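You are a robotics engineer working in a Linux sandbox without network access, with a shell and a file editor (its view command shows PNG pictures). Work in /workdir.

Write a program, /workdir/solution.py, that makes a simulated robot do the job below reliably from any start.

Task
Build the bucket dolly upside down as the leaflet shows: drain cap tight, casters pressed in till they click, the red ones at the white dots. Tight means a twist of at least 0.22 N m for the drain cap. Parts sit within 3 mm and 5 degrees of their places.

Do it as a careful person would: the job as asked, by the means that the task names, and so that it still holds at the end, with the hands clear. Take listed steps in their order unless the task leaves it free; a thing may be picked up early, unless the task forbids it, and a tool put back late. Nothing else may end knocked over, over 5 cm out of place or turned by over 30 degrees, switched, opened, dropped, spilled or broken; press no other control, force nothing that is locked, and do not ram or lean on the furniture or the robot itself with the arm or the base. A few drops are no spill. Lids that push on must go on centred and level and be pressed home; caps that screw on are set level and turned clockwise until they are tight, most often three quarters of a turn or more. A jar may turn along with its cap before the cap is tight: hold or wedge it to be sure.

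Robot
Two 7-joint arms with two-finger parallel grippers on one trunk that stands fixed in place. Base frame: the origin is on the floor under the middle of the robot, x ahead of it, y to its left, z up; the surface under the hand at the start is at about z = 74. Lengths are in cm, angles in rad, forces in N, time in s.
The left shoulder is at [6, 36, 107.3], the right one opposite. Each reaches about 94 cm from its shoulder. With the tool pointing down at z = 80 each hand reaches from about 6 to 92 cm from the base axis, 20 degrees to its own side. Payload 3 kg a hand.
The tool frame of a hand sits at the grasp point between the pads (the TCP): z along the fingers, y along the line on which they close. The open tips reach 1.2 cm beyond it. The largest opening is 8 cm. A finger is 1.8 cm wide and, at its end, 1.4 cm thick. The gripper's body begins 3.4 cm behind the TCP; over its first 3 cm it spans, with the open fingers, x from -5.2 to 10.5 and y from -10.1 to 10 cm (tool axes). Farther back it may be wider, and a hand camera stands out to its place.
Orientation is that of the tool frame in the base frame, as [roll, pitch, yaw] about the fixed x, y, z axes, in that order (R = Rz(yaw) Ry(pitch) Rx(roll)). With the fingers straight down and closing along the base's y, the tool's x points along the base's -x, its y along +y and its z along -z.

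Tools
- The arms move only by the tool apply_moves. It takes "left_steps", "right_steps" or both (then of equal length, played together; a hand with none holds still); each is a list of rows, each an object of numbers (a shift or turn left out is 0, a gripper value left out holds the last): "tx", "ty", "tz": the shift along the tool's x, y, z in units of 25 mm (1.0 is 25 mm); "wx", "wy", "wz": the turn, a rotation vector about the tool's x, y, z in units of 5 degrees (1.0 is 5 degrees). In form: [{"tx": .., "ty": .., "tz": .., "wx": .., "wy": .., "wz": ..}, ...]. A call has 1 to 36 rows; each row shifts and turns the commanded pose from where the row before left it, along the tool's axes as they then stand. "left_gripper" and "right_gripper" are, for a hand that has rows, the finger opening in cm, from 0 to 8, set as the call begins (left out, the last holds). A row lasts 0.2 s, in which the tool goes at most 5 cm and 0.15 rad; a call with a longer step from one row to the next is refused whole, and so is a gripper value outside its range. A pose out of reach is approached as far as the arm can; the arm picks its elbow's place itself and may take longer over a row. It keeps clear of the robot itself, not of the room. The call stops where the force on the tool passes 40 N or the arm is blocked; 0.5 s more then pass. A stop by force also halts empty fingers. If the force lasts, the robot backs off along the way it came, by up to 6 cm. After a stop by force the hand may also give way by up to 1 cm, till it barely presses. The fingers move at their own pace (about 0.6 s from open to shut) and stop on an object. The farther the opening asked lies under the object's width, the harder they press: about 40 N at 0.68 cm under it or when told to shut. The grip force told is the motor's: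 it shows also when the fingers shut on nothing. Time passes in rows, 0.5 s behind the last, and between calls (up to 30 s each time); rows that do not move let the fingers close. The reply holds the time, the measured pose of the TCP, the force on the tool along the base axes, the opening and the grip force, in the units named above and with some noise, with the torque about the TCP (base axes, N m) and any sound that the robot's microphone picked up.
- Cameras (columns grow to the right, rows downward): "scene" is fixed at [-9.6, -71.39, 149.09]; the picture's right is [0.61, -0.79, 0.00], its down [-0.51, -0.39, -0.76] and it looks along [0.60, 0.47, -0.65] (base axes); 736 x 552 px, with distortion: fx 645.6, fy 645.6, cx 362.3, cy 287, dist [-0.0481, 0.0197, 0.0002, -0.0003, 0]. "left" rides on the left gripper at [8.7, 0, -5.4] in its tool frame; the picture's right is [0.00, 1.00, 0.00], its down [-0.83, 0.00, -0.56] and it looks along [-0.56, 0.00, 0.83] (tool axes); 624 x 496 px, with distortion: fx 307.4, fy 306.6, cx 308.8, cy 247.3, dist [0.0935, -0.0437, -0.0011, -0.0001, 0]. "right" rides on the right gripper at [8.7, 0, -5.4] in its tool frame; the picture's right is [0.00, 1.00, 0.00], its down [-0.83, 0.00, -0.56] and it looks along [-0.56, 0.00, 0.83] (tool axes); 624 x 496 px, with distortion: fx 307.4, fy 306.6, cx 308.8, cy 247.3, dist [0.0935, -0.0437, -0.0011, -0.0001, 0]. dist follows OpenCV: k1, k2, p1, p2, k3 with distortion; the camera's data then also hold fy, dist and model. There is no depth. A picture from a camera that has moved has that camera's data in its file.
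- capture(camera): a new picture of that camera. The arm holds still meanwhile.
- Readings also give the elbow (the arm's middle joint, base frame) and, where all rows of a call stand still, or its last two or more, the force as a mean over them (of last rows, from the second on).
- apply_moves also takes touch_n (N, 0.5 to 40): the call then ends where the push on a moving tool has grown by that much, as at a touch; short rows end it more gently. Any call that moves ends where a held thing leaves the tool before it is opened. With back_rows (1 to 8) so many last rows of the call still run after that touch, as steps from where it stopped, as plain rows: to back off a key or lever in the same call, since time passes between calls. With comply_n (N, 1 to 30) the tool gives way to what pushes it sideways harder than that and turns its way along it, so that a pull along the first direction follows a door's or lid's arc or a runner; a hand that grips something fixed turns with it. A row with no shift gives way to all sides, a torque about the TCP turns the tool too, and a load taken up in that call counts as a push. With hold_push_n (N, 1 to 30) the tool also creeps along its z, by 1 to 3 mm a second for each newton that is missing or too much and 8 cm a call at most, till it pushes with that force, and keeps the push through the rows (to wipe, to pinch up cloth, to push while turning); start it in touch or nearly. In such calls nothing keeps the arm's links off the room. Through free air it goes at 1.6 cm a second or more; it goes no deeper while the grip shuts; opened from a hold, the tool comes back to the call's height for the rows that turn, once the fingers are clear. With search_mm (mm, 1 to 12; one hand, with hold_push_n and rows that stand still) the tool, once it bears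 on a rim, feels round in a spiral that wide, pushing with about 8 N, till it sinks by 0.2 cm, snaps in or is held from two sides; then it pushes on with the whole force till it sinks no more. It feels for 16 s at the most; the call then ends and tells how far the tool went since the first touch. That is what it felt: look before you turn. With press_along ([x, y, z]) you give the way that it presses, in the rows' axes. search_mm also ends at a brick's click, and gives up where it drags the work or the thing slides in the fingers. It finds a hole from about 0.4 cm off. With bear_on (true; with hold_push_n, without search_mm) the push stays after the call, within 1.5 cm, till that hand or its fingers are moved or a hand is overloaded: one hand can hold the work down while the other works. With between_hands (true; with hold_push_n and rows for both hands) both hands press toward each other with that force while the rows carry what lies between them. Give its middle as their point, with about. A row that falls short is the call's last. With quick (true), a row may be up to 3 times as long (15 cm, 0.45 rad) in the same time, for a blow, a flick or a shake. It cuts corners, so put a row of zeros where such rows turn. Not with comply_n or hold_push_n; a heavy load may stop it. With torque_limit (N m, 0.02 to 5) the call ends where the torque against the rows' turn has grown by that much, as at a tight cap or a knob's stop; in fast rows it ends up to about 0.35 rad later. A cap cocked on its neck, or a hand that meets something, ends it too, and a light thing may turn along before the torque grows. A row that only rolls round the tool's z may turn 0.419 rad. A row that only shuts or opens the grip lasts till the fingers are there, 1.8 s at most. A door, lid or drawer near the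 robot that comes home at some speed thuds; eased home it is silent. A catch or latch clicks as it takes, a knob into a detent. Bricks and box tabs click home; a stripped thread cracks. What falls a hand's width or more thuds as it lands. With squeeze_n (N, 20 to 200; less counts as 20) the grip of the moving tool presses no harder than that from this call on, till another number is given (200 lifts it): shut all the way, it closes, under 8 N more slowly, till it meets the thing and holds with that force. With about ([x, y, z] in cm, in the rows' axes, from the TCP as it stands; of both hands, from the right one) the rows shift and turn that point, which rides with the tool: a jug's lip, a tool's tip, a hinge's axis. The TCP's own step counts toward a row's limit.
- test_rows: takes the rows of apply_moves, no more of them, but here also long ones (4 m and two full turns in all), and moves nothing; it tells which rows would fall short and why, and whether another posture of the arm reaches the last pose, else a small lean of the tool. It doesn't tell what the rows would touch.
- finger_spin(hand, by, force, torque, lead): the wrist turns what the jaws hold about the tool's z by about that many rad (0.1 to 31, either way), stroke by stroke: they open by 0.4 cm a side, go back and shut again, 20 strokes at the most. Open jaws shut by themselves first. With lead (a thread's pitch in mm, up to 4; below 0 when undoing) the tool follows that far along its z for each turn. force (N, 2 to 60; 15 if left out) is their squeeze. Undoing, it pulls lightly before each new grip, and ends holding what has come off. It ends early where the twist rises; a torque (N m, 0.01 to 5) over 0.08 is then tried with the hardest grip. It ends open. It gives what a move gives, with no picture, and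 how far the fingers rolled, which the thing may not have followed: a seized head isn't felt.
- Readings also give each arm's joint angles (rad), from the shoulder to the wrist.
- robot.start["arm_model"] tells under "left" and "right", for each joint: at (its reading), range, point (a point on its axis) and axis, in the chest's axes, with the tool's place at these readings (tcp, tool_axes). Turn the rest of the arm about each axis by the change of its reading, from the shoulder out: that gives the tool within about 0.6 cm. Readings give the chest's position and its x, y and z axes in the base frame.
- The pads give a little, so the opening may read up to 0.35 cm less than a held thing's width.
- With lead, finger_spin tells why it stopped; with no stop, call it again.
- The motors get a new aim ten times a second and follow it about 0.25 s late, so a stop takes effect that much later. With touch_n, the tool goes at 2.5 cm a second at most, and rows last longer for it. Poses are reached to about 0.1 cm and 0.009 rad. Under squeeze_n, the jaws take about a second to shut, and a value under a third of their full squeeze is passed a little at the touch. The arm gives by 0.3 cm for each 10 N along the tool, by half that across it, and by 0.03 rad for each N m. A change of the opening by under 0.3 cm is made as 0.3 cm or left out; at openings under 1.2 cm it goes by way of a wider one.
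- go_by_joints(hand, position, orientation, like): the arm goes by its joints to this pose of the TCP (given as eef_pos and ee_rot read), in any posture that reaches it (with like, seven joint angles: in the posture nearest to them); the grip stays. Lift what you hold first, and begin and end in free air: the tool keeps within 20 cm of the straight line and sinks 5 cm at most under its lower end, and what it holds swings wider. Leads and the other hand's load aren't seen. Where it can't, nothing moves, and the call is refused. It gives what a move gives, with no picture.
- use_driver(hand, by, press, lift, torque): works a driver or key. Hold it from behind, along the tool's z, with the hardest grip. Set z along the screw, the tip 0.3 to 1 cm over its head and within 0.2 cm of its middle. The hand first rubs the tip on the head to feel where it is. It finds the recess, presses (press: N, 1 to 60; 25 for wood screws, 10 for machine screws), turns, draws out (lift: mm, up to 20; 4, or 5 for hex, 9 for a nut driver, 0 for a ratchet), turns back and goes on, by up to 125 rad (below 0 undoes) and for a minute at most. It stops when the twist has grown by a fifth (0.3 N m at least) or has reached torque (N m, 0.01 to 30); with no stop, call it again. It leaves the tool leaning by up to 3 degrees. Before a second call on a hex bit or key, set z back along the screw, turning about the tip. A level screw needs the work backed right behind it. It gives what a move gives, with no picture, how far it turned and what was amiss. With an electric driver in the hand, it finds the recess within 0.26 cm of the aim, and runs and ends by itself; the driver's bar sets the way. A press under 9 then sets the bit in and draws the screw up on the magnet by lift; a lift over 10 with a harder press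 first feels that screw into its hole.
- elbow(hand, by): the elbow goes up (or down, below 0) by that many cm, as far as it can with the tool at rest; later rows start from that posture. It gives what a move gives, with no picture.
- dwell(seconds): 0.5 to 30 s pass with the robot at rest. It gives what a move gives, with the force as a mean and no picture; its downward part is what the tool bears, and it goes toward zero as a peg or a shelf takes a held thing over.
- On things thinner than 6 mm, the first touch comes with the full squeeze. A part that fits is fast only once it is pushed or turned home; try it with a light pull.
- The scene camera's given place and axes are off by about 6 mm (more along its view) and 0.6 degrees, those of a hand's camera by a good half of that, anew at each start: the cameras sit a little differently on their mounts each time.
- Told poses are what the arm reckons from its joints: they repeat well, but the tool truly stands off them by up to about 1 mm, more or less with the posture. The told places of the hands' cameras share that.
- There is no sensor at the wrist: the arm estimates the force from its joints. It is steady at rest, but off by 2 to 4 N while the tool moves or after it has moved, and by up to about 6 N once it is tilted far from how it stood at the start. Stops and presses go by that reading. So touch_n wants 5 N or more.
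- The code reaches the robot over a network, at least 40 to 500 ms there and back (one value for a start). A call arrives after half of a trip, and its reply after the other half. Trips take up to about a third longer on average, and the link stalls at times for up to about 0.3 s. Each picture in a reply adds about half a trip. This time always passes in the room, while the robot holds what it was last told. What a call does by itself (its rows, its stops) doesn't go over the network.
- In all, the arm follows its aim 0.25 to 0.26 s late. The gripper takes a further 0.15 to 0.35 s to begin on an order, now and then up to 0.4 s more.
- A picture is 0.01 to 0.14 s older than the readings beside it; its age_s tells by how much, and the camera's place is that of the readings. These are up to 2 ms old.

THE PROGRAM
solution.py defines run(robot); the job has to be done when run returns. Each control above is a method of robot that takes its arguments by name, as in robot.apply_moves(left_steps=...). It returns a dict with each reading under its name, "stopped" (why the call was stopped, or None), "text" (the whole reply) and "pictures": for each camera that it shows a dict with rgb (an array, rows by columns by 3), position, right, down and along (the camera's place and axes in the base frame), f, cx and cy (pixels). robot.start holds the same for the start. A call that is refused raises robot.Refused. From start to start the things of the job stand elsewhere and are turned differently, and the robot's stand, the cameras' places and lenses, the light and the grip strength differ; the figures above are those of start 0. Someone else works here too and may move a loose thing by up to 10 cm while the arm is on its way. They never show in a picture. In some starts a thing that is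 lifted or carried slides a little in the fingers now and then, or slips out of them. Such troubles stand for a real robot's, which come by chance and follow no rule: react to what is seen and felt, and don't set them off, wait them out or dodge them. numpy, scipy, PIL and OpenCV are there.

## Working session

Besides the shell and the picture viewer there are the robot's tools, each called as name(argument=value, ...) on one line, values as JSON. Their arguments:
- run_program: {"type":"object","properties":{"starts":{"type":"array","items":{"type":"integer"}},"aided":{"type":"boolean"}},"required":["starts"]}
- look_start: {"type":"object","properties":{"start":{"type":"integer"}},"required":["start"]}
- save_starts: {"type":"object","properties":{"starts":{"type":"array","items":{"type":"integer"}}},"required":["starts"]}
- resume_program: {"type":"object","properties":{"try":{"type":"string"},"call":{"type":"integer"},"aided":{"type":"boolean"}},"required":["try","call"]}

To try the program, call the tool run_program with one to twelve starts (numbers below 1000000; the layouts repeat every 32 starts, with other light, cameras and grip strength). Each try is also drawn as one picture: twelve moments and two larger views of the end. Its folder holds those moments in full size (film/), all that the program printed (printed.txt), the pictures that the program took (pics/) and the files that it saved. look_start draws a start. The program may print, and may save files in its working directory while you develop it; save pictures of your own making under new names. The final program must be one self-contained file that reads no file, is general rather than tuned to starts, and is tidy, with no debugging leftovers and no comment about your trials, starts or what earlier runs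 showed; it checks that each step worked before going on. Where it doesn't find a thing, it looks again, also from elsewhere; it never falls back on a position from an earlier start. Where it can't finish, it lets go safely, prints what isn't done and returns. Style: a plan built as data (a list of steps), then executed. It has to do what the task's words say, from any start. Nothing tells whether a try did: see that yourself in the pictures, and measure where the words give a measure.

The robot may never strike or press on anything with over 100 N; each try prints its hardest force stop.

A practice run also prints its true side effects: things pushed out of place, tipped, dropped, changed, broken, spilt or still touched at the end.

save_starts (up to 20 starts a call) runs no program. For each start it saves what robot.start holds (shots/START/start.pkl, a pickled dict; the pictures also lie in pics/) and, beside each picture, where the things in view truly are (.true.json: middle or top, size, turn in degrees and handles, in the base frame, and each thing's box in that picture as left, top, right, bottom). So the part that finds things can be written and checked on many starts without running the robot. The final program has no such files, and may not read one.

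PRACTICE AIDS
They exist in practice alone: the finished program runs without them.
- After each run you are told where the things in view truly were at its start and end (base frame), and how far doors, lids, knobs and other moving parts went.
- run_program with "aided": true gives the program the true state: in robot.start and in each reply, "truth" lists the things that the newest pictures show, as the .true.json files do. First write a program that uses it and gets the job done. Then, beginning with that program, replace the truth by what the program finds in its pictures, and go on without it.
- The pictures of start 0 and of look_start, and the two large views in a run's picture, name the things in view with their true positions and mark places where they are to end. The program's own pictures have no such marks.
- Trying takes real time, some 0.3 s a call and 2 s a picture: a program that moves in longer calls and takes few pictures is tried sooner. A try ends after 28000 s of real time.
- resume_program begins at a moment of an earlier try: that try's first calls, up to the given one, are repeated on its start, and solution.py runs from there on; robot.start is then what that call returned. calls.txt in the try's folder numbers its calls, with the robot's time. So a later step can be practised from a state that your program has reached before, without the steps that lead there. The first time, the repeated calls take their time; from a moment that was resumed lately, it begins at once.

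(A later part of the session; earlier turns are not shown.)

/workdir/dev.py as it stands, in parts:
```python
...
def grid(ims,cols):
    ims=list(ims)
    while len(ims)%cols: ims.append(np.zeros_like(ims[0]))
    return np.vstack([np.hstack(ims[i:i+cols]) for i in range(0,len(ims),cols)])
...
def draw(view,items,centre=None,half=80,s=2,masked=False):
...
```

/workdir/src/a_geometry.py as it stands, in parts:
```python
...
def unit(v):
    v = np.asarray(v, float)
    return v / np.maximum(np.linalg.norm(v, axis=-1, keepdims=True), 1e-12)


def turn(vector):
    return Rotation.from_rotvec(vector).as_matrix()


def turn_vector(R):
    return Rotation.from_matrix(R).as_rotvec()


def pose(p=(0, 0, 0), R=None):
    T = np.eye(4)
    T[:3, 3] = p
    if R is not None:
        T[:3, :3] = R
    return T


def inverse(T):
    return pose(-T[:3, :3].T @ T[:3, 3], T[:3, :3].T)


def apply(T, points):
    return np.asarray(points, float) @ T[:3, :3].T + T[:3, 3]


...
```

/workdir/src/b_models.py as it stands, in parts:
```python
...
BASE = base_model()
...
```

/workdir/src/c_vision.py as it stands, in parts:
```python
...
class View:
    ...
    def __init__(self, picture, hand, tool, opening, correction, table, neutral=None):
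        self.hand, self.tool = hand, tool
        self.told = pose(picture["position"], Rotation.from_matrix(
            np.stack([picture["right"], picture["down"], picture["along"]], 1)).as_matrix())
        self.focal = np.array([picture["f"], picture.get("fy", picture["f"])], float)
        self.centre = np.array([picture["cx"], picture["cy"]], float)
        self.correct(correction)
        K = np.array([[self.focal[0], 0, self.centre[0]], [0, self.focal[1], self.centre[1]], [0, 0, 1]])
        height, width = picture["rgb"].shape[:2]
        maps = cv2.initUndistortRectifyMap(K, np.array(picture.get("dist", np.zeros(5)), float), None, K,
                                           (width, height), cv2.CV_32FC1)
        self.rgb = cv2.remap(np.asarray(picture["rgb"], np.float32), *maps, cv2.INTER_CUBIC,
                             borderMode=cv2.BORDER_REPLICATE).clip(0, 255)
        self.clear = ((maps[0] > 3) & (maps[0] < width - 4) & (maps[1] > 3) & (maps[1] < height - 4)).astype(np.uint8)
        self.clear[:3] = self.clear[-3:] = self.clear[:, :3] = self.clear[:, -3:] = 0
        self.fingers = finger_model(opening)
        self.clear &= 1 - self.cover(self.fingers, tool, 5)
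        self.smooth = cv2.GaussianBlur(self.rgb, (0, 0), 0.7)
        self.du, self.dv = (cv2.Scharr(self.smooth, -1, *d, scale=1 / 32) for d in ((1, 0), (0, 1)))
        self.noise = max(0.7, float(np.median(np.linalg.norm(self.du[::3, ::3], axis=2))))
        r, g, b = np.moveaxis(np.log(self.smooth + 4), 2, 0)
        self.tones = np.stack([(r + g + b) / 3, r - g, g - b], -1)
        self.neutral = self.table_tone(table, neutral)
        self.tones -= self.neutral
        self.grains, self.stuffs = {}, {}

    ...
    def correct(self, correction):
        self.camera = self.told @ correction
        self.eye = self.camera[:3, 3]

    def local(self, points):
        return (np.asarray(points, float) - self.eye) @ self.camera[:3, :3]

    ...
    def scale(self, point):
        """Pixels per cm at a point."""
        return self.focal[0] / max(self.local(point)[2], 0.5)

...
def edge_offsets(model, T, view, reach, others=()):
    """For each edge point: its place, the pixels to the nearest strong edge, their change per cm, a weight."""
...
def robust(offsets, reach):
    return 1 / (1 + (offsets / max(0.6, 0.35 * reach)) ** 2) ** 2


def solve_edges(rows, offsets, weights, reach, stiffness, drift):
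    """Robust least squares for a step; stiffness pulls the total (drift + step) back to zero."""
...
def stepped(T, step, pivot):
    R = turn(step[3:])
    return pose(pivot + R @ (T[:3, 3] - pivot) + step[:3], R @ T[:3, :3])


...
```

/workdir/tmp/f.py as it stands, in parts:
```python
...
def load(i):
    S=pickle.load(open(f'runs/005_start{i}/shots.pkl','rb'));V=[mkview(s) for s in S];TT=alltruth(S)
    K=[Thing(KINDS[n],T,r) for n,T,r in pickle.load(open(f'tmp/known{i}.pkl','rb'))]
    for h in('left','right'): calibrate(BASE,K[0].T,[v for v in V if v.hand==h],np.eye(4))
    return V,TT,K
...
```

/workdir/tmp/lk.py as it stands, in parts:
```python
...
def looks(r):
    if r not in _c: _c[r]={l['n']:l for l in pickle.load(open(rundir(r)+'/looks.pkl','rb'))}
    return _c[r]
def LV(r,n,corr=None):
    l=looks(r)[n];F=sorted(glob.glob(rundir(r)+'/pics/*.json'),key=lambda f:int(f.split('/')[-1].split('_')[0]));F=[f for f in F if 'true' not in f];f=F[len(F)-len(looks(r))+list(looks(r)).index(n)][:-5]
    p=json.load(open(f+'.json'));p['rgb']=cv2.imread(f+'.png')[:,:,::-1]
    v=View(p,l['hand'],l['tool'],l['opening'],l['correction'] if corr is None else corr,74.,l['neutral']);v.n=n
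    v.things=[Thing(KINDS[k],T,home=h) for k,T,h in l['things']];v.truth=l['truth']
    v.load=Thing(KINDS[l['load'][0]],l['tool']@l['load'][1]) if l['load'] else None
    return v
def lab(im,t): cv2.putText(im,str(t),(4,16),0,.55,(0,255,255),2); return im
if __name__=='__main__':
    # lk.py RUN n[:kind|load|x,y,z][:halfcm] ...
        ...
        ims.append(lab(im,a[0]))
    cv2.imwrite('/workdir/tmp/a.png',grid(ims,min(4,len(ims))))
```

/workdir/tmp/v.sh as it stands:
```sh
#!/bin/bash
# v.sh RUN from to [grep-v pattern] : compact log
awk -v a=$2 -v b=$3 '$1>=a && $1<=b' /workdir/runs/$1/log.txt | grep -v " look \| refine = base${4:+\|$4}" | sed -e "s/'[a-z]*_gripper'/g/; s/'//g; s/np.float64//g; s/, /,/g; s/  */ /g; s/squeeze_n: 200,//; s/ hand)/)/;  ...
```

```bash
cd /workdir; cat > tmp/cal1.py <<'E'
import sys; sys.path.insert(0,'/workdir/tmp')
from lk import *
R='017_start0'
L=looks(R)
# socket radius from truth
for n in list(L)[-14:]:
    S=np.array([t['centre'] for t in L[n]['truth'] if 'sleeve' in t['name'] and abs(t['centre'][2]-79.45)<.2])
    if len(S)>=4:
        A=np.c_[2*S[:,:2],np.ones(len(S))]; s=np.linalg.lstsq(A,(S[:,:2]**2).sum(1),rcond=None)[0]
        print(n,len(S),s[:2],np.sqrt(s[2]+s[0]**2+s[1]**2).round(3),S[:,2])
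def calib(model,T,views,corr,stiff,scale=True):
    s=1.0;stiffness=1/np.array(stiff)**2;drift=np.zeros(13)
    for reach in (4,3,2,1.5,1.5,1.5):
        pivot=T[:3,3];found=[]
        for v in views:
            v.correct(corr)
            Ts=T.copy();Ts[:3,:2]*=s
            P,tg,W=model.outline(apply(inverse(T),v.eye))
            class M:
                def outline(self,e): return P*(s,s,1),tg,W
            pts,off,sl,w=edge_offsets(M(),T,v,reach,[t.solid for t in v.things[2:] if t.home]+([v.load.solid] if v.load else []))
            own=-sl@v.camera[:3,:3]
            found.append((np.c_[sl,np.cross(pts-pivot,sl),own,np.cross(v.local(pts),own),np.sum(sl*(pts-pivot)*(1,1,0),1)],off,w))
        rows,off,w=(np.concatenate(c) for c in zip(*found))
        st=solve_edges(rows,off,w,reach,stiffness,drift);drift+=st
        T=stepped(T,st[:6],pivot);corr=corr@pose(st[6:9],turn(st[9:12]));s+=st[12]
    ww=w*robust(off,1.5)
    return T,corr,s,np.sqrt((ww*off**2).sum()/ww.sum())
for hand,ns in (('right',[12,14,18,34,36,38,40,42,44]),('right',[12,14,18,34,36,38,40,42,44,89,97,107,115,126]),('left',[5,7,9,21,23,25,27,29,31])):
    V=[LV(R,n) for n in ns];T0=LV(R,89).things[0].T;T0[2,3]=74;c0=L[89 if hand=='right' else 47]['correction']
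    for zs,ss in((.001,1e-6),(.001,.1),(1,1e-6),(1,.1)):
        T,c,s,r=calib(BASE,T0,V,c0,(3,3,zs,1e-4,1e-4,.5,1,1,1,.02,.02,.02,ss))
        print(hand,len(ns),T[:3,3],c[:3,3],np.degrees(turn_vector(c[:3,:3])),round(s,4),round(r,3))
E
OMP_NUM_THREADS=1 python3 tmp/cal1.py
```

```text
415 4 [ 57.72 -10.84] 14.176 [79.5 79.5 79.5 79.5]
417 4 [ 57.72 -10.84] 14.176 [79.5 79.5 79.5 79.5]
419 4 [ 57.72 -10.84] 14.176 [79.5 79.5 79.5 79.5]
425 4 [ 57.72 -10.84] 14.176 [79.5 79.5 79.5 79.5]
433 5 [ 57.65 -10.83] 14.187 [79.5 79.5 79.5 79.5 79.5]
435 5 [ 57.65 -10.83] 14.187 [79.5 79.5 79.5 79.5 79.5]
437 5 [ 57.65 -10.83] 14.187 [79.5 79.5 79.5 79.5 79.5]
443 5 [ 57.65 -10.83] 14.187 [79.5 79.5 79.5 79.5 79.5]
455 5 [ 57.63 -10.84] 14.196 [79.5 79.5 79.5 79.5 79.5]
458 5 [ 57.63 -10.84] 14.196 [79.5 79.5 79.5 79.5 79.5]
460 5 [ 57.63 -10.84] 14.196 [79.5 79.5 79.5 79.5 79.5]
462 5 [ 57.63 -10.84] 14.196 [79.5 79.5 79.5 79.5 79.5]
464 5 [ 57.63 -10.84] 14.196 [79.5 79.5 79.5 79.5 79.5]
right 9 [ 57.99 -11.09  74.  ] [-0.3   0.18 -0.37] [-0.13 -0.13 -0.32] 1.0 0.253
right 9 [ 57.99 -11.09  74.  ] [-0.29  0.18 -0.39] [-0.13 -0.15 -0.31] 1.001 0.253
right 9 [ 57.99 -11.09  73.91] [-0.3   0.13 -0.28] [-0.16 -0.13 -0.3 ] 1.0 0.249
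right 9 [ 57.99 -11.09  73.9 ] [-0.29  0.13 -0.31] [-0.16 -0.15 -0.3 ] 1.0011 0.247
right 14 [ 57.99 -11.09  74.  ] [-0.29  0.22 -0.38] [-0.07 -0.14 -0.29] 1.0 0.278
right 14 [ 57.99 -11.09  74.  ] [-0.29  0.22 -0.4 ] [-0.07 -0.15 -0.28] 1.0009 0.277
right 14 [ 58.   -11.08  73.87] [-0.29  0.13 -0.26] [-0.13 -0.14 -0.27] 1.0 0.269
right 14 [ 58.   -11.08  73.86] [-0.29  0.13 -0.27] [-0.13 -0.15 -0.26] 1.0013 0.267
left 9 [ 58.   -10.97  74.  ] [0.13 0.33 0.18] [-0.4   0.03 -0.01] 1.0 0.274
left 9 [ 58.   -10.97  74.  ] [0.13 0.33 0.16] [-0.41  0.05 -0.01] 1.0011 0.274
left 9 [ 57.99 -10.96  74.21] [ 0.14  0.43 -0.01] [-0.38  0.02  0.04] 1.0 0.255
left 9 [ 57.99 -10.96  74.21] [ 0.14  0.43 -0.03] [-0.38  0.04  0.04] 1.0009 0.254
```

```bash
cd /workdir; cat > tmp/fi1.py <<'E'
import sys; sys.path.insert(0,'/workdir/tmp')
from lk import *
R='017_start0'
ims=[]
for n,c in ((34,(0.9,4.6,0)),(12,(0.9,-4.6,0)),(81,(0.9,2.5,0)),(99,(.9,0,0))):
    v=LV(R,n);c=apply(v.tool,c);h=v.scale(c)*2.6
    ims.append(lab(cv2.resize(draw(v,[(v.fingers,v.tool)],c,h,400/h),(800,800)),n))
cv2.imwrite('tmp/a.png',grid(ims,2))
E
OMP_NUM_THREADS=1 python3 tmp/fi1.py
```

```text
(no output)
```

View /workdir/tmp/a.png

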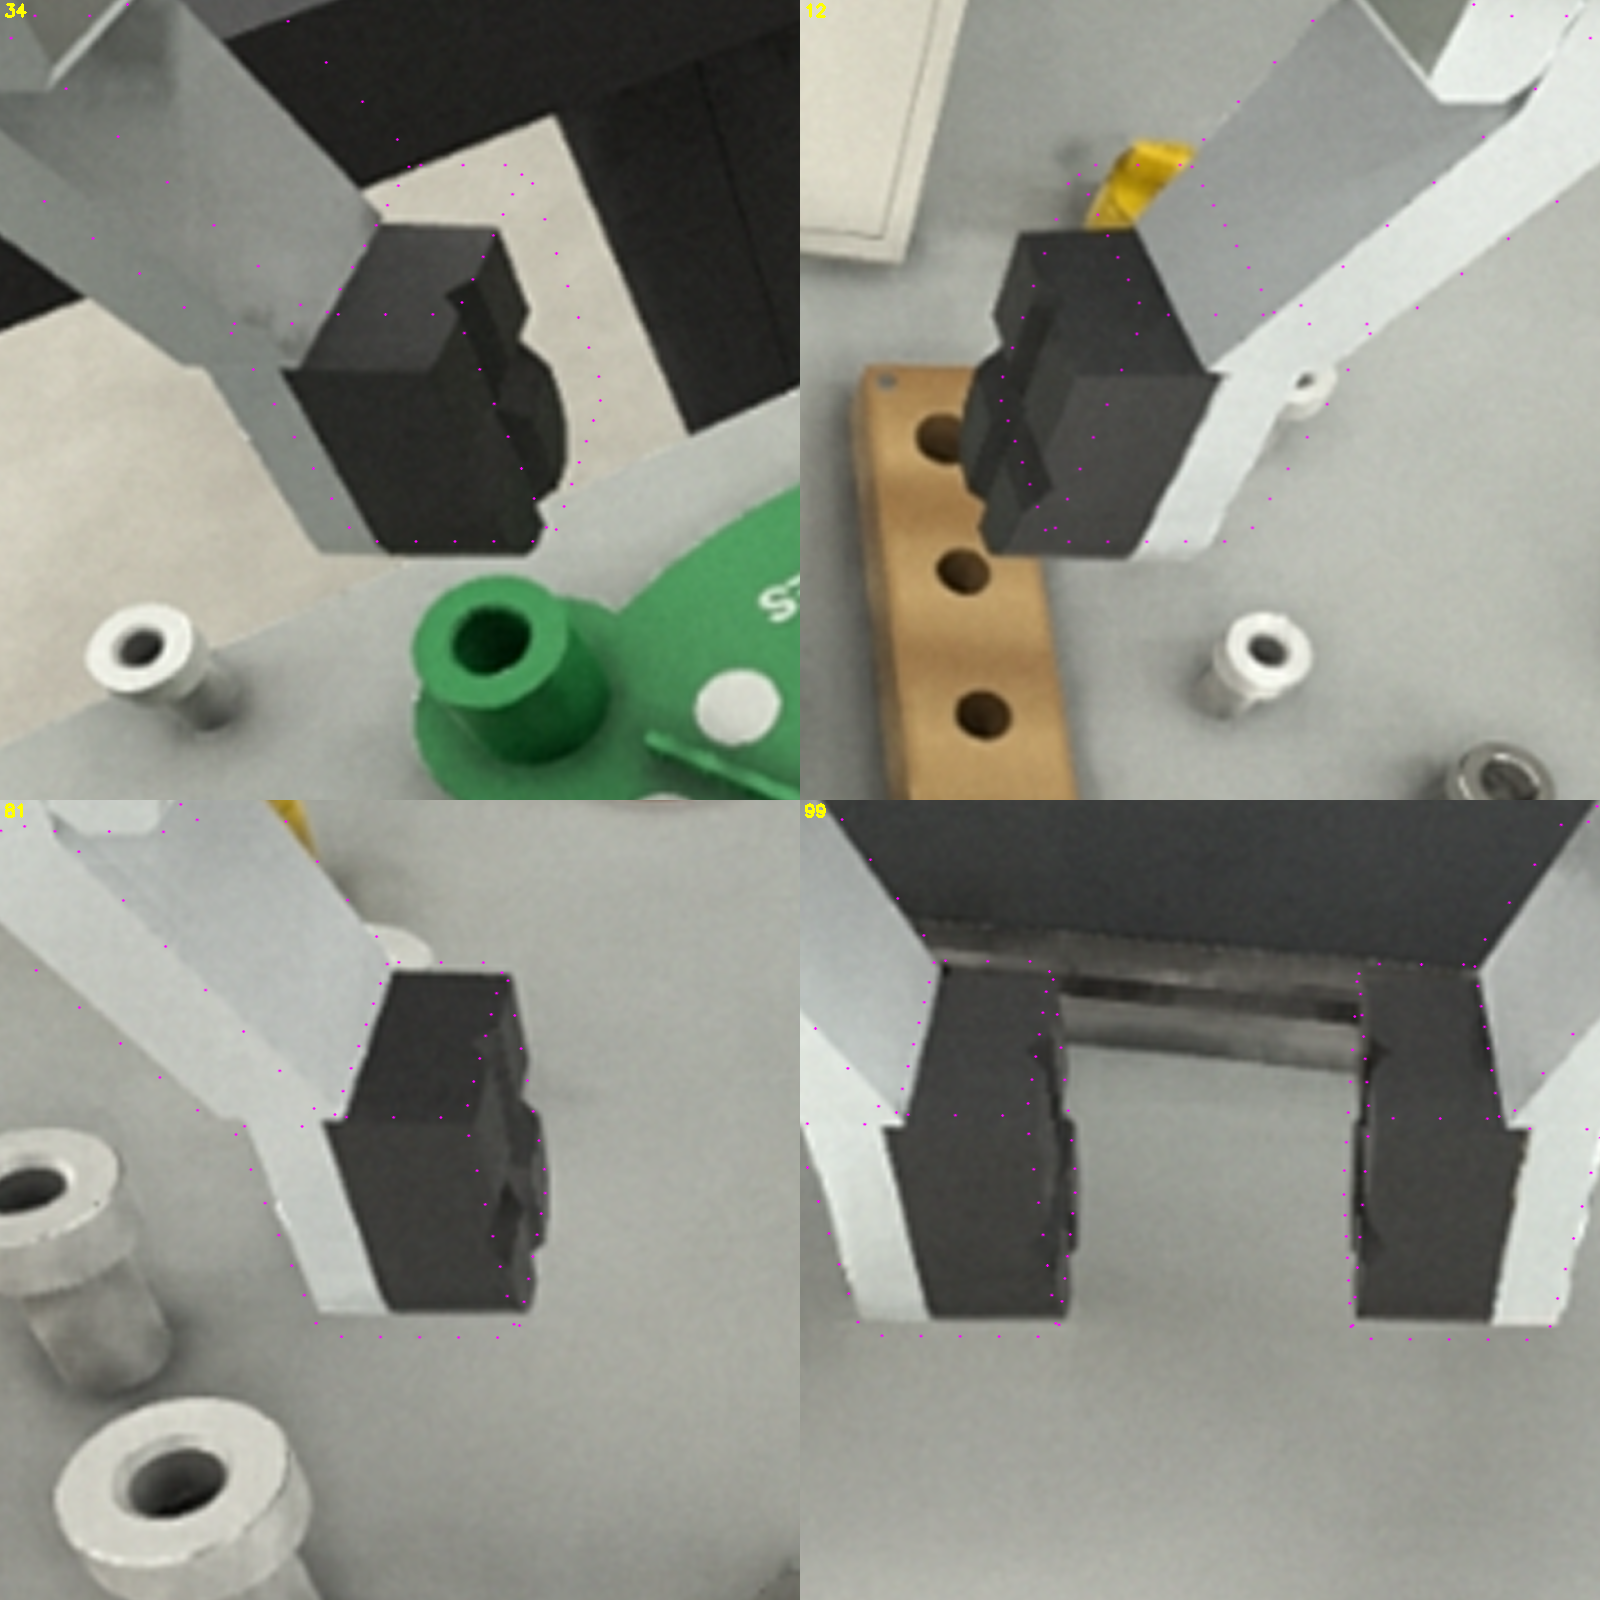

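```bash
cd /workdir; cat > tmp/cal2.py <<'E'
import sys; sys.path.insert(0,'/workdir/tmp')
from lk import *
class Lines:
    def __init__(s,g,a=.89,t=.9,u=.77,z0=-.6,z1=1.15):
        s.L=[]
        for sd in (1,-1):
            s.L+=[((a,sd*(g+t),z0+.15),(a,sd*(g+t),z1-.15)),((a,sd*(g+.15),z1),(a,sd*(g+t-.1),z1)),((-a,sd*(g+.15),z0),(-a,sd*(g+u-.1),z0)),((-a+.2,sd*(g+u),z0),(a-.2,sd*(g+u),z0))]
    def outline(s,eye):
        f=np.linspace(0,1,6)[:,None]
        P=np.vstack([np.array(a)+f*(np.array(b)-a) for a,b in s.L]);Tn=np.repeat([unit(np.array(b)-a) for a,b in s.L],6,0)
        return P,Tn,np.ones(len(P))
def padoff(v,reach,**d):
    c=v.clear;v.clear=np.ones_like(c)
    r=edge_offsets(Lines(v.opening/2,**d),v.tool,v,reach);v.clear=c
    return r
def calib(T,views,corr,stiff,pad=1,**d):
    stiffness=1/np.array(stiff)**2;drift=np.r_[np.zeros(6),corr[:3,3],turn_vector(corr[:3,:3])]
    for reach in (8,6,4,3,2,1.5,1.5):
        pivot=T[:3,3];found=[];pads=[]
        for v in views:
            v.correct(corr)
            pts,off,sl,w=edge_offsets(BASE,T,v,min(reach,4),[t.solid for t in getattr(v,'things',[])[2:] if t.home]+([v.load.solid] if getattr(v,'load',0) else []))
            own=-sl@v.camera[:3,:3]
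            found.append((np.c_[sl,np.cross(pts-pivot,sl),own,np.cross(v.local(pts),own)],off,w))
            if getattr(v,'load',0): continue
            pts,off,sl,w=padoff(v,reach,**d)
            own=-sl@v.camera[:3,:3]
            found.append((np.c_[0*sl,0*sl,own,np.cross(v.local(pts),own)],off,w*pad));pads.append((off,w))
        rows,off,w=(np.concatenate(c) for c in zip(*found))
        st=solve_edges(rows,off,w,reach,stiffness,drift);drift+=st
        T=stepped(T,st[:6],pivot);corr=corr@pose(st[6:9],turn(st[9:12]))
    ww=w*robust(off,1.5)
    return T,corr,np.sqrt((ww*off**2).sum()/ww.sum()),pads
def withop(R,n):
    v=LV(R,n);v.opening=looks(R)[n]['opening'];return v
if __name__=='__main__':
  R='017_start0';L=looks(R)
  for hand,ns in (('right',[12,14,18,34,36,38,40,42,44]),('right',[12,14,18,34,36,38,40,42,44,89,97,107,115,126]),('left',[5,7,9,21,23,25,27,29,31])):
    V=[withop(R,n) for n in ns];T0=LV(R,89).things[0].T;T0[2,3]=74;c0=L[89 if hand=='right' else 47]['correction']
    for zs in (.001,1):
        T,c,r,pads=calib(T0,V,c0,(3,3,zs,1e-4,1e-4,.5,1,1,1,.02,.02,.02))
        print(hand,len(ns),T[:3,3],c[:3,3],np.degrees(turn_vector(c[:3,:3])),round(r,3))
    for v in V[3:4]+V[9:]:
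        v.correct(c)
        if not v.load:
            _,o,_,w=padoff(v,4);print('  ',v.opening,((o*w).reshape(8,6).sum(1)/(w.reshape(8,6).sum(1)+1e-9)))
E
sed -i 's/self.hand, self.tool = hand, tool/self.hand, self.tool, self.opening = hand, tool, opening/' src/c_vision.py
OMP_NUM_THREADS=1 python3 tmp/cal2.py
```

```text
right 9 [ 57.99 -11.09  74.  ] [-0.29  0.2  -0.37] [-0.1  -0.14 -0.31] 0.258
right 9 [ 57.99 -11.09  74.  ] [-0.29  0.2  -0.37] [-0.1  -0.14 -0.31] 0.258
   8.0 [ 3.36  0.3  -0.95  3.72 -0.24 -0.41  0.51 -0.59]
right 14 [ 57.99 -11.09  74.  ] [-0.29  0.22 -0.38] [-0.07 -0.15 -0.29] 0.281
right 14 [ 57.99 -11.09  73.98] [-0.29  0.21 -0.36] [-0.07 -0.15 -0.29] 0.279
   8.0 [ 3.08  0.42 -0.94  3.42  0.02 -0.4   0.61 -0.29]
   3.91 [-0.28 -0.25 -1.21 -0.37 -3.11  1.97  1.27 -2.85]
   2.08 [ 2.47  1.17 -2.52  1.81 -0.98 -2.05  2.83 -0.43]
left 9 [ 58.   -10.97  74.  ] [0.13 0.34 0.18] [-0.38  0.03 -0.01] 0.279
left 9 [ 58.   -10.97  74.07] [0.13 0.35 0.12] [-0.43  0.03  0.01] 0.268
   8.0 [ 2.97  2.12 -4.01  0.1   0.99 -1.78  3.82 -3.47]
```

```bash
cd /workdir; cat > tmp/cal3.py <<'E'
import sys; sys.path.insert(0,'/workdir/tmp')
from cal2 import *
# per view: pixel positions of the pad edges, relative to far-range calibration
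for R in ('017_start0','017_start2','017_start1'):
  L=looks(R)
  for hand in ('right','left'):
    ns=[n for n in L if L[n]['hand']==hand and not L[n]['load']]
    if not ns: continue
    c=L[ns[-1]]['correction']
    rows={}
    for n in ns[:60]:
        v=withop(R,n);v.correct(c)
        _,o,sl,w=padoff(v,7);o=o/np.linalg.norm(sl,axis=1)
        rows.setdefault(round(v.opening*2)/2,[]).append(np.where(w>.3,o,np.nan).reshape(8,6))
    print(R,hand,c[:3,3],np.degrees(turn_vector(c[:3,:3])))
    for k in sorted(rows): print('  ',k,len(rows[k]),np.nanmedian(np.concatenate(rows[k],1),1))
E
OMP_NUM_THREADS=1 python3 tmp/cal3.py 2>&1 | grep -v Warn
```

```text
017_start0 right [-0.3   0.16 -0.34] [-0.14 -0.13 -0.31]
   2.0 3 [ 0.    0.11 -0.03 -0.03 -0.09 -0.12 -0.01 -0.05]
   2.5 15 [-0.01  0.16 -0.06 -0.03 -0.07 -0.16  0.06 -0.05]
   4.0 14 [-0.01  0.16 -0.06 -0.04 -0.09 -0.16  0.06 -0.07]
   4.5 3 [-0.    0.11 -0.09 -0.02 -0.07 -0.12  0.1  -0.05]
   5.5 3 [ 0.06  0.11 -0.08  0.   -0.04 -0.12  0.09  0.  ]
   8.0 13 [ 0.01  0.13 -0.07 -0.01 -0.05 -0.14  0.06 -0.03]
017_start0 left [0.13 0.34 0.18] [-0.39  0.03 -0.01]
   2.5 2 [ 0.1   0.19 -0.04  0.1   0.05 -0.17  0.03  0.05]
   4.0 3 [ 0.13  0.16 -0.06  0.11  0.05 -0.16  0.06  0.07]
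   4.5 4 [ 0.15  0.15 -0.07  0.12  0.07 -0.15  0.06  0.08]
   8.0 19 [ 0.08  0.18 -0.04  0.06  0.02 -0.16  0.03  0.03]
017_start2 right [0.13 0.03 0.31] [ 0.04 -0.3   0.04]
   2.0 2 [ 0.1   0.19 -0.01  0.11  0.06 -0.19  0.    0.05]
   4.0 2 [ 0.15  0.14 -0.05  0.13  0.11 -0.18  0.04  0.09]
   8.0 56 [ 0.12  0.12 -0.08  0.06  0.04 -0.15  0.05  0.03]
017_start2 left [ 0.23  0.14 -0.33] [-0.27  0.14  0.15]
   8.0 60 [-0.    0.18  0.01  0.03 -0.06 -0.14 -0.02 -0.1 ]
017_start1 right [0. 0. 0.] [0. 0. 0.]
   8.0 10 [ 0.    0.2   0.09  0.1  -0.21 -0.1  -0.12  0.16]
017_start1 left [0.39 0.13 0.35] [-0.05 -0.17 -0.18]
   4.0 2 [ 0.04  0.11 -0.    0.04 -0.03 -0.07  0.03 -0.02]
   8.0 19 [ 0.03  0.1   0.02  0.06  0.   -0.09 -0.01 -0.03]
```

```bash
cd /workdir; W=175 tmp/v.sh 017_start0 331 500 "take: \|enter: \|regard_load: \|sighted = \|touch_n: 20\|refit\|aim =" | sed -e 's/ up\[-\?0.0,-\?0.0,1.0\]//; s/ F\[[^]]*\] Mz[^ ]*//; s/ t[0-9.]* / /' | grep -v "\. [lr][1-5] p" | head -175
```

```text
 331 snug r0.61 moved [-0.01 0.01 -0.01] yaw 0.0 TRUTH d[0.04,-0.05,-0.01] tilt0 yaw-53.0 PRIOR d[0.05,-0.05,-0.01] 
 331 seated = True
 331 carry_out: ===== sleeve into socket 1 real 858s cpu 107s
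 331 sighted: sleeve at [ 69. -40.8 75.8] right cost 0.5 w2.50/3.80 lean 0,0 -> base [ 71.8 -13.2 77.9]
 332 . r10 {g: 3.8} p[69.02,-40.86,83.61] w3.84 q[-0.7,0.7,0.7,1.9,-0.6,0.8,0.4] 
 333 refine = sleeve r0.75 [69.14,-41.09,73.88] yaw4.6 TRUTH d[0.04,-0.09,-0.12] tilt0 yaw92.0 moved [ 0.11 -0.25 -0.46] [ 0. -0. 8.6]
 333 locate = True sleeve r0.75 [69.05,-41.09,74.0] yaw-4.0 TRUTH d[-0.04,-0.09,-0.0] tilt0 yaw92.0
 333 sighted: sleeve at [ 69.1 -41.1 75.5] right cost 0.5 w2.50/3.80 lean 0,0 -> base [ 71.8 -13.2 77.9]
 334 . r2 {g: 3.8} p[69.03,-41.05,83.28] w3.84 
 335 refine = sleeve r0.68 [69.05,-41.08,73.99] yaw-4.0 TRUTH d[-0.05,-0.08,-0.01] tilt0 yaw92.0 moved [-0. 0. -0.01] [ 0. -0. -0.]
 335 locate = True sleeve r0.68 [69.04,-41.08,74.0] yaw-4.0 TRUTH d[-0.06,-0.08,-0.0] tilt0 yaw92.0
 336 . r4 {g: 3.8} p[69.1,-41.14,78.86] w3.84 q[-0.7,0.8,0.6,1.8,-0.7,0.7,0.4] 
 337 . r6 {touch_n: 8} p[69.03,-41.05,77.29] w3.84 
 338 . r1 {g: 0.0} p[69.03,-41.06,77.29] w2.39 
 339 . r8 {touch_n: 20} p[68.99,-41.04,80.32] w2.39 
 340 . r10 p[71.8,-13.16,87.14] w2.39 q[-0.2,0.8,0.7,1.6,-0.6,1.0,0.8] 
 341 snug r0.29 moved [-0. -0. -0.] yaw 0.0 TRUTH d[0.01,0.04,-0.05] tilt0 yaw86.0 PRIOR d[0.02,0.04,-0.05] t
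 341 refine = sleeve r0.46 [72.02,-13.23,83.73] up[-0.03,0.01,1.0] yaw-7.9 TRUTH d[0.19,-0.02,-0.17] tilt0 yaw86.0 moved [ 0.21 -0.07 -0.12] [-0.5 -1.4 1.4]
 341 regard_load = in tool: d[-0.18 -0.03 0.12] [ 0.3 -1.5 -0. ]
 343 . r24 {touch_n: 7} p[71.68,-13.18,81.48] w2.39 stopped in row 24 (right): TOUCH 
 345 . r1 {g: 3.8} p[71.67,-13.17,81.57] w3.78 
 348 snug r0.84 moved [-0.03 0.01 -0. ] yaw 0.0 TRUTH d[0.06,-0.06,-0.11] tilt0 yaw87.0 PRIOR d[0.09,-0.07,-0.11] 
 348 seated = True
 348 carry_out: ===== sleeve into socket 2 real 896s cpu 111s
 348 sighted: sleeve at [ 73.2 -45.4 75.9] right cost 0.5 w2.50/3.80 lean 0,0 -> base [64.3 1.7 77.9]
 349 . r9 {g: 3.8} p[73.24,-45.5,83.69] w3.78 q[-0.7,0.8,0.7,1.7,-0.6,0.9,0.3] 
 350 refine = sleeve r0.73 [73.36,-45.71,73.94] yaw2.2 TRUTH d[-0.04,-0.11,-0.06] tilt0 yaw144.0 moved [ 0.16 -0.34 -0.43] [ 0. 0. -8.2]
 350 locate = True sleeve r0.72 [73.32,-45.7,74.0] yaw10.5 TRUTH d[-0.08,-0.1,-0.0] tilt0 yaw144.0
 350 sighted: sleeve at [ 73.3 -45.7 75.5] right cost 0.5 w2.50/3.80 lean 0,0 -> base [64.3 1.7 77.9]
 351 . r2 {g: 3.8} p[73.39,-45.58,83.26] w3.78 
 352 refine = sleeve r0.70 [73.29,-45.7,73.99] yaw10.5 TRUTH d[-0.1,-0.1,-0.01] tilt0 yaw144.0 moved [-0.03 0. -0.01] [ 0. -0. -0.]
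 352 locate = True sleeve r0.69 [73.28,-45.7,74.0] yaw10.5 TRUTH d[-0.11,-0.1,-0.0] tilt0 yaw144.0
 353 . r4 {g: 3.8} p[73.18,-45.71,78.79] w3.78 q[-0.7,0.9,0.6,1.6,-0.7,0.8,0.3] 
 355 . r6 {touch_n: 8} p[73.24,-45.69,77.28] w3.78 
 356 . r1 {g: 0.0} p[73.24,-45.7,77.29] w2.33 
 357 . r8 {touch_n: 20} p[73.28,-45.62,80.36] w2.33 
 358 . r14 p[64.41,1.62,87.31] w2.33 q[-0.0,0.8,0.7,1.6,-0.7,1.0,0.8] 
 359 snug r0.30 moved [ 0. -0. 0.] yaw 0.0 TRUTH d[-0.04,0.03,0.03] tilt1 yaw153.0 PRIOR d[-0.04,0.03,0.03] t
 359 refine = sleeve r0.45 [64.37,1.58,84.05] up[0.03,-0.01,1.0] yaw19.7 TRUTH d[-0.08,-0.03,0.05] tilt1 yaw153.0 moved [-0.08 -0.05 0.03] [ 0.3 1.5 -0.7]
 359 regard_load = in tool: d[ 0.05 -0.05 -0.02] [-0.4 1.4 -0. ]
 361 . r24 {touch_n: 7} p[64.3,1.81,83.38] w2.33 stopped in row 11 (right): TOUCH 
 362 . r16 {touch_n: 7} p[64.3,1.81,83.37] w2.33 stopped in row 4 (right): TOUCH 
 363 . r2 {hold_push_n: 8,search_mm: 4} p[64.25,1.68,81.44] w2.33 the right tool went since the first touch: [-0.04,-0.15,-1.93];stopped in row 
 365 . r1 {g: 3.8} p[64.25,1.69,81.58] w3.81 
 368 snug r0.85 moved [-0.03 -0.01 -0. ] yaw -0.0 TRUTH d[0.06,-0.03,-0.11] tilt0 yaw152.0 PRIOR d[0.09,-0.02,-0.11] 
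 368 seated = True
 368 carry_out: ===== sleeve into socket 3 real 945s cpu 114s
 368 sighted: sleeve at [ 39.9 -27.3 75.6] left cost 0.5 w2.50/3.80 lean 0,0 -> base [47.9 -0.8 77.9]
 369 . r20 p[19.75,-57.76,111.88] w3.81 q[-0.9,-1.0,-0.1,2.8,-0.1,1.4,-0.9] 
 370 . l22 {g: 3.8} p[39.86,-27.21,83.42] w3.81 q[1.4,0.8,-0.3,1.5,0.3,0.9,-0.1] 
 371 refine = sleeve r0.64 [39.85,-27.19,74.09] yaw-9.9 TRUTH d[-0.05,0.1,0.09] tilt0 yaw163.0 moved [-0.07 0.09 -0.02] [ 0. -0. -0.]
 371 locate = True sleeve r0.65 [39.89,-27.24,74.0] yaw-9.9 TRUTH d[-0.01,0.05,-0.0] tilt0 yaw163.0
 372 . l4 {g: 3.8} p[39.96,-27.22,78.82] w3.81 q[1.3,0.9,-0.3,1.4,0.4,0.8,-0.1] 
 373 . l6 {touch_n: 8} p[39.9,-27.3,77.24] w3.81 
 374 . l1 {g: 0.0} p[39.9,-27.3,77.25] w2.33 
 375 . l8 {touch_n: 20} p[39.89,-27.3,80.31] w2.33 
 376 . l10 p[47.96,-0.79,87.15] w2.33 q[1.3,0.4,-0.6,2.2,0.3,0.7,-0.2] 
 377 snug r0.20 moved [ 0. -0. 0.] yaw -0.0 TRUTH d[-0.08,0.05,0.01] tilt1 yaw177.0 PRIOR d[-0.08,0.05,0.01] t
 377 refine = sleeve r0.34 [47.96,-0.71,83.72] up[0.07,-0.05,1.0] yaw6.9 TRUTH d[0.07,0.02,-0.19] tilt1 yaw177.0 moved [ 0.05 0.05 -0.19] [3. 3.9 1.6]
 377 MISHAP a sleeve does not sit in the fingers as it should
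 377 put_away: 
 378 . l10 p[74.5,0.55,80.57] w2.33 q[0.7,1.1,-0.4,1.1,0.5,1.0,-0.4] 
 379 . l22 {touch_n: 7} p[74.57,0.57,77.27] w2.33 stopped in row 20 (left): TOUCH 
 380 . l6 {touch_n: 7} p[74.49,0.48,77.25] w2.33 stopped in row 4 (left): TOUCH 
 381 . l1 {g: 3.63} p[74.45,0.54,77.25] w3.6 
 382 carry_out: ===== sleeve into socket 3 real 974s cpu 115s
 382 sighted: sleeve at [74.5 0.5 75.5] left cost 0.5 w2.50/3.80 lean 0,0 -> base [47.9 -0.8 77.9]
 383 . l3 {g: 3.8} p[74.47,0.51,83.43] w3.91 q[0.8,1.1,-0.5,1.1,0.5,1.1,-0.1] 
 384 refine = sleeve r0.69 [74.5,0.65,74.0] up[-0.0,-0.01,1.0] yaw4.9 TRUTH d[-0.0,0.04,-0.0] tilt0 yaw177.0 moved [ 0.04 0.11 -0.01] [-0. -0. -0.1]
 384 locate = True sleeve r0.70 [74.49,0.63,74.0] yaw5.0 TRUTH d[-0.01,0.03,-0.0] tilt0 yaw177.0
 385 . l4 {g: 3.8} p[74.47,0.71,78.76] w3.91 q[0.7,1.2,-0.4,1.1,0.5,1.0,-0.2] 
 386 . l5 {touch_n: 8} p[74.54,0.58,77.29] w3.91 
 387 . l1 {g: 0.0} p[74.54,0.61,77.28] w2.39 
 388 . l8 {touch_n: 20} p[74.45,0.6,80.32] w2.39 
 389 . l10 p[47.94,-0.83,86.99] w2.39 q[1.3,0.4,-0.5,2.2,0.3,0.6,-0.2] 
 390 snug r0.21 moved [0. 0. 0.] yaw -0.0 TRUTH d[0.0,-0.09,0.0] tilt1 yaw163.0 PRIOR d[0.0,-0.09,-0.0] ti
 390 refine = sleeve r0.36 [47.82,-0.57,83.57] up[0.07,-0.06,1.0] yaw-10.3 TRUTH d[0.03,0.04,-0.13] tilt1 yaw163.0 moved [-0.09 0.22 -0.13] [ 3.5 4.6 -0.9]
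 390 regard_load = in tool: d[0.05 0.12 0.13] [0.2 5.8 0. ]
 392 . l24 {touch_n: 7} p[47.73,-0.69,83.31] w2.39 stopped in row 13 (left): TOUCH 
 393 . l15 {touch_n: 7} p[47.72,-0.68,83.3] w2.39 stopped in row 4 (left): TOUCH 
 394 . l2 {hold_push_n: 8,search_mm: 4} p[47.7,-0.74,81.52] w2.39 the left tool went since the first touch: [-0.04,-0.06,-1.78];stopped in row 2 (
 396 . l1 {g: 3.8} p[47.71,-0.73,81.62] w3.78 
 399 snug r0.80 moved [-0.02 0. 0. ] yaw -0.0 TRUTH d[0.08,-0.01,-0.1] tilt0 yaw163.0 PRIOR d[0.1,-0.02,-0.1] ti
 399 seated = True
 399 carry_out: ===== sleeve into socket 4 real 1020s cpu 118s
 399 sighted: sleeve at [ 63.2 -42.6 75.8] right cost 1.3 w2.50/3.80 lean 11,11 -> base [ 45. -17.2 77.9]
 400 . l17 p[19.98,57.99,111.81] w3.78 q[0.1,-1.4,-0.7,2.7,-0.7,1.8,-0.2] 
 401 . r14 {g: 3.8} p[63.24,-42.63,83.53] w3.81 q[-0.6,0.6,0.5,2.0,-0.3,0.9,0.3] 
 402 refine = sleeve r0.72 [63.15,-42.81,73.91] yaw-5.9 TRUTH d[-0.04,-0.11,-0.09] tilt0 yaw51.0 moved [-0.03 -0.23 -0.4 ] [ 0. -0. -10.]
 402 locate = True sleeve r0.70 [63.1,-42.81,74.0] yaw4.2 TRUTH d[-0.09,-0.11,-0.0] tilt0 yaw51.0
 403 . r4 {g: 3.8} p[63.28,-42.84,78.78] w3.81 q[-0.5,0.7,0.4,1.9,-0.3,0.8,0.3] 
 404 . r5 {touch_n: 8} p[63.24,-42.88,77.33] w3.81 
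 405 . r1 {g: 0.0} p[63.24,-42.88,77.34] w2.36 
 406 . r8 {touch_n: 20} p[63.2,-42.84,80.38] w2.36 
 407 . r10 p[48.13,-19.9,87.23] w2.36 q[-0.4,0.2,0.7,2.4,-0.2,0.8,0.2] 
 408 snug r0.35 moved [ 0. -0. -0.] yaw 0.0 TRUTH d[-0.1,-0.05,-0.0] tilt1 yaw83.0 PRIOR d[-0.1,-0.05,-0.0] t
 408 refine = sleeve r0.40 [48.29,-19.94,83.66] up[-0.01,0.01,1.0] yaw33.7 TRUTH d[0.18,-0.02,-0.24] tilt1 yaw83.0 moved [ 0.29 0.01 -0.24] [-0.7 -0.3 -1.6]
 408 regard_load = in tool: d[ 0. -0. 0.] [0. 0. 0.]
 410 . r24 {touch_n: 7} p[45.18,-17.26,81.57] w2.36 stopped in row 23 (right): TOUCH 
 412 . r1 {g: 3.8} p[45.18,-17.22,81.69] w3.78 
 415 snug r0.79 moved [ 0.02 -0.01 0.01] yaw 0.1 TRUTH d[-0.0,0.03,-0.09] tilt0 yaw83.0 PRIOR d[-0.02,0.04,-0.09] 
 415 seated = True
 415 carry_out: ===== sleeve into socket 5 real 1057s cpu 120s
 415 sighted: sleeve at [ 43.4 -42.7 75.8] right cost 1.5 w2.50/3.80 lean 11,11 -> base [ 59.9 -24.9 77.9]
 416 . r9 {g: 3.8} p[43.59,-42.78,83.83] w3.78 q[-0.7,0.1,0.5,2.7,-0.1,0.6,0.1] 
 417 refine = sleeve r0.73 [43.49,-42.98,73.97] yaw-32.0 TRUTH d[-0.01,-0.09,-0.03] tilt0 yaw-46.0 moved [ 0.05 -0.24 -0.36] [ 0. -0. -22.2]
 417 locate = True sleeve r0.73 [43.48,-42.98,74.0] yaw-9.8 TRUTH d[-0.02,-0.08,-0.0] tilt0 yaw-46.0
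 417 sighted: sleeve at [ 43.5 -43. 75.5] right cost 1.5 w2.50/3.80 lean 11,11 -> base [ 59.9 -24.9 77.9]
 418 . r2 {g: 3.8} p[43.66,-42.97,83.48] w3.78 
 419 refine = sleeve r0.60 [43.51,-43.01,73.91] yaw4.4 TRUTH d[0.01,-0.11,-0.09] tilt0 yaw-46.0 moved [ 0.03 -0.03 -0.09] [ 0. -0. 14.2]
 419 locate = True sleeve r0.59 [43.46,-43.01,74.0] yaw-9.8 TRUTH d[-0.03,-0.11,-0.0] tilt0 yaw-46.0
 420 . r4 {g: 3.8} p[43.62,-42.98,79.04] w3.78 q[-0.7,0.3,0.4,2.6,-0.3,0.5,0.2] 
 421 . r6 {touch_n: 8} p[43.63,-43.04,77.51] w3.78 
 422 . r1 {g: 0.0} p[43.63,-43.05,77.52] w2.29 
 423 . r8 {touch_n: 20} p[43.66,-43.07,80.52] w2.29 
 424 . r8 p[59.99,-28.84,87.5] w2.29 q[-0.5,0.4,0.6,2.1,-0.3,0.9,0.2] 
 425 snug r0.27 moved [ 0. 0. -0.] yaw -0.0 TRUTH d[-0.06,-0.05,-0.01] tilt1 yaw-30.0 PRIOR d[-0.06,-0.05,-0.01]
 425 refine = sleeve r0.50 [60.04,-28.92,83.78] up[-0.03,0.0,1.0] yaw6.5 TRUTH d[0.1,-0.12,-0.22] tilt1 yaw-30.0 moved [ 0.2 -0.07 -0.21] [-0.2 -1.4 0.6]
 425 regard_load = in tool: d[-0.19 -0.08 0.17] [ 0.3 -1.4 0.1]
 427 . r24 {touch_n: 7} p[59.96,-24.93,83.53] w2.29 stopped in row 14 (right): TOUCH 
 428 . r14 {touch_n: 7} p[59.88,-24.94,81.64] w2.29 
 430 . r1 {g: 3.8} p[59.88,-24.95,81.64] w3.81 
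 433 snug r0.85 moved [ 0.01 -0.01 0. ] yaw 0.0 TRUTH d[0.03,-0.09,-0.09] tilt0 yaw-30.0 PRIOR d[0.02,-0.08,-0.09] 
 433 seated = True
 433 carry_out: ===== red caster into socket 3 real 1108s cpu 122s
 433 sighted: red caster at [54. 15. 78.8] right cost 0.5 w3.00/4.30 lean 0,0 -> base [47.8 -0.8 78.5]
 434 . r14 {g: 4.3} p[54.03,15.03,86.94] w4.31 q[0.2,0.9,0.8,1.5,-0.7,1.0,-0.4] 
 436 . r3 {g: 4.3} p[48.37,20.71,86.87] w4.31 q[0.3,0.9,0.8,1.5,-0.7,1.0,-0.3] 
 437 refine = red caster r0.57 [54.01,16.45,74.42] up[0.01,-0.0,1.0] yaw-90.3 TRUTH d[0.02,-0.01,0.06] tilt0 yaw-90.0 moved [ 0.02 -0.07 0.12] [ 0.5 -0.3 -0.7]
 437 locate = True red caster r0.57 [54.01,16.45,74.41] up[0.01,-0.0,1.0] yaw-90.4 TRUTH d[0.02,-0.01,0.05] tilt0 yaw-90.0
 438 . r5 {g: 4.3} p[54.09,14.93,84.99] w4.31 q[0.2,0.9,0.8,1.5,-0.7,1.0,-0.4] 
 439 . r14 {touch_n: 8} p[54.14,14.95,80.94] w4.31 
 440 . r1 {g: 0.0} p[54.11,14.97,80.96] w2.79 
 441 . r8 {touch_n: 20} p[54.06,14.98,83.89] w2.79 
 442 . r7 p[47.55,1.75,91.11] w2.79 q[-0.2,0.5,1.0,2.1,-0.5,0.8,-0.3] 
 443 snug r0.38 moved [0. 0. 0.] yaw 0.0 TRUTH d[0.04,-0.12,0.02] tilt1 yaw-100.0 PRIOR d[0.03,-0.12,0.02] t
 443 refine = red caster r0.39 [47.79,3.25,84.54] yaw-99.5 TRUTH d[0.05,-0.09,-0.02] tilt1 yaw-100.0 moved [ 0.01 0.07 -0.02] [ 0.4 -0. 0.1]
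 443 regard_load = in tool: d[-0. -0. -0.] [-0. -0. -0.]
 445 . r24 {touch_n: 7} p[47.56,-2.15,85.27] w2.79 stopped in row 24 (right): TOUCH 
 452 . r1 {g: 4.3} p[47.54,-2.16,85.24] w4.31 
 455 snug r0.44 moved [-0.01 0.01 0.01] yaw 0.7 TRUTH d[0.05,-0.01,-0.15] tilt0 yaw-100.0 PRIOR d[0.05,-0.01,-0.15] 
 455 seated = True
 455 carry_out: ===== red caster into socket 4 real 1198s cpu 125s
 455 sighted: red caster at [71.3 21.6 78.9] left cost 4.9 w3.00/4.30 lean 5,30 -> base [ 44.9 -17.1 78.5]
 456 . r16 p[20.02,-58.06,111.81] w4.31 q[-1.0,-1.0,0.0,2.7,0.0,1.4,-1.0] 
 457 . l16 {g: 4.3} p[70.77,22.06,86.87] w4.28 q[2.6,-0.9,-2.2,1.6,-0.8,1.1,-0.0] 
 459 . l3 {g: 4.3} p[70.73,14.04,86.89] w4.28 q[2.8,-1.0,-2.2,1.5,-0.8,1.2,0.1] 
 460 refine = red caster r0.57 [73.02,20.15,74.81] up[-0.18,0.16,0.97] yaw140.1 TRUTH d[-0.04,0.04,-0.06] tilt14 yaw140.0 moved [-0.76 0.64 -0.68] [ 6.2 7.8 -0.3]
 460 locate = True red caster r0.57 [73.02,20.15,74.81] up[-0.18,0.16,0.97] yaw140.1 TRUTH d[-0.04,0.04,-0.06] tilt14 yaw140.0
 460 sighted: red caster at [71.1 21.8 78.7] left cost 4.1 w3.00/4.30 lean 14,0 -> base [ 44.9 -17.1 78.5]
 461 . l4 {g: 4.3} p[74.85,22.2,86.88] w4.28 q[2.5,-1.0,-2.1,1.7,-1.0,0.8,-0.0] 
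 463 . l4 {g: 4.3} p[70.66,14.15,90.9] w4.28 q[2.5,-0.9,-2.1,1.8,-0.9,0.8,0.1] 
 464 refine = red caster r0.63 [73.02,20.26,74.81] up[-0.18,0.15,0.97] yaw140.3 TRUTH d[-0.03,0.09,-0.03] tilt14 yaw140.0 moved [0. 0.12 0. ] [0.8 0.2 0.3]
 464 locate = True red caster r0.63 [73.02,20.26,74.81] up[-0.18,0.15,0.97] yaw140.3 TRUTH d[-0.03,0.09,-0.03] tilt14 yaw140.0
 465 . l6 {g: 4.3} p[70.75,22.14,84.9] w4.28 q[2.4,-0.9,-2.1,1.9,-1.0,0.7,0.1] 
 466 . l14 {touch_n: 8} p[70.73,22.19,80.89] w4.28 
 467 . l1 {g: 0.0} p[70.71,22.19,80.9] w2.76 
 468 . l8 {touch_n: 20} p[70.15,22.63,83.85] w2.76 
 469 . l15 p[51.84,-9.92,90.61] w2.76 q[2.9,-1.4,-1.6,1.8,-1.5,1.5,0.6] left hand OOR: row 12 (row 12: joint 1 at its end (1 is at the shoulder);
 470 MISHAP the left hand does not reach [ 47. -19. 91.]
 470 put_away: 
 471 . l11 p[65.06,-3.77,90.11] w2.76 q[2.9,-1.5,-1.6,1.5,-1.5,1.5,0.7] left hand OOR: row 5 (row 5: joint 1 at its end (1 is at the shoulder); s
 472 . l6 p[65.54,-3.4,89.9] w2.76 q[2.9,-1.5,-1.6,1.5,-1.5,1.5,0.7] left hand OOR: row 1 (row 1: joint 1 at its end (1 is at the shoulder); s
 472 MISHAP the left hand does not reach [74. 0. 84.]
 472 put_away: 
 473 . l10 p[66.26,-3.07,89.56] w2.76 q[2.9,-1.5,-1.6,1.4,-1.5,1.5,0.7] left hand OOR: row 1 (row 1: joint 1 at its end (1 is at the shoulder);
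 474 . l9 p[67.62,-2.21,88.84] w2.76 q[2.9,-1.5,-1.6,1.4,-1.5,1.5,0.5] left hand OOR: row 2 (row 2: joint 1 at its end (1 is at the shoulder); s
 474 MISHAP the left hand does not reach [74. 0. 84.]
 474 put_away: 
 476 MISHAP the left hand does not reach [74. 0. 84.]
 476 put_away: 
 477 . l16 p[68.28,-1.81,88.57] w2.76 q[2.9,-1.6,-1.5,1.4,-1.6,1.6,0.5] left hand OOR: row 1 (row 1: joint 1 at its end (1 is at the shoulder); 
 478 . l15 p[68.49,-1.6,88.47] w2.76 q[2.9,-1.6,-1.5,1.4,-1.6,1.6,0.6] left hand OOR: row 1 (row 1: joint 1 at its end (1 is at the shoulder);
 478 MISHAP the left hand does not reach [74. 0. 84.]
 478 put_away: 
```

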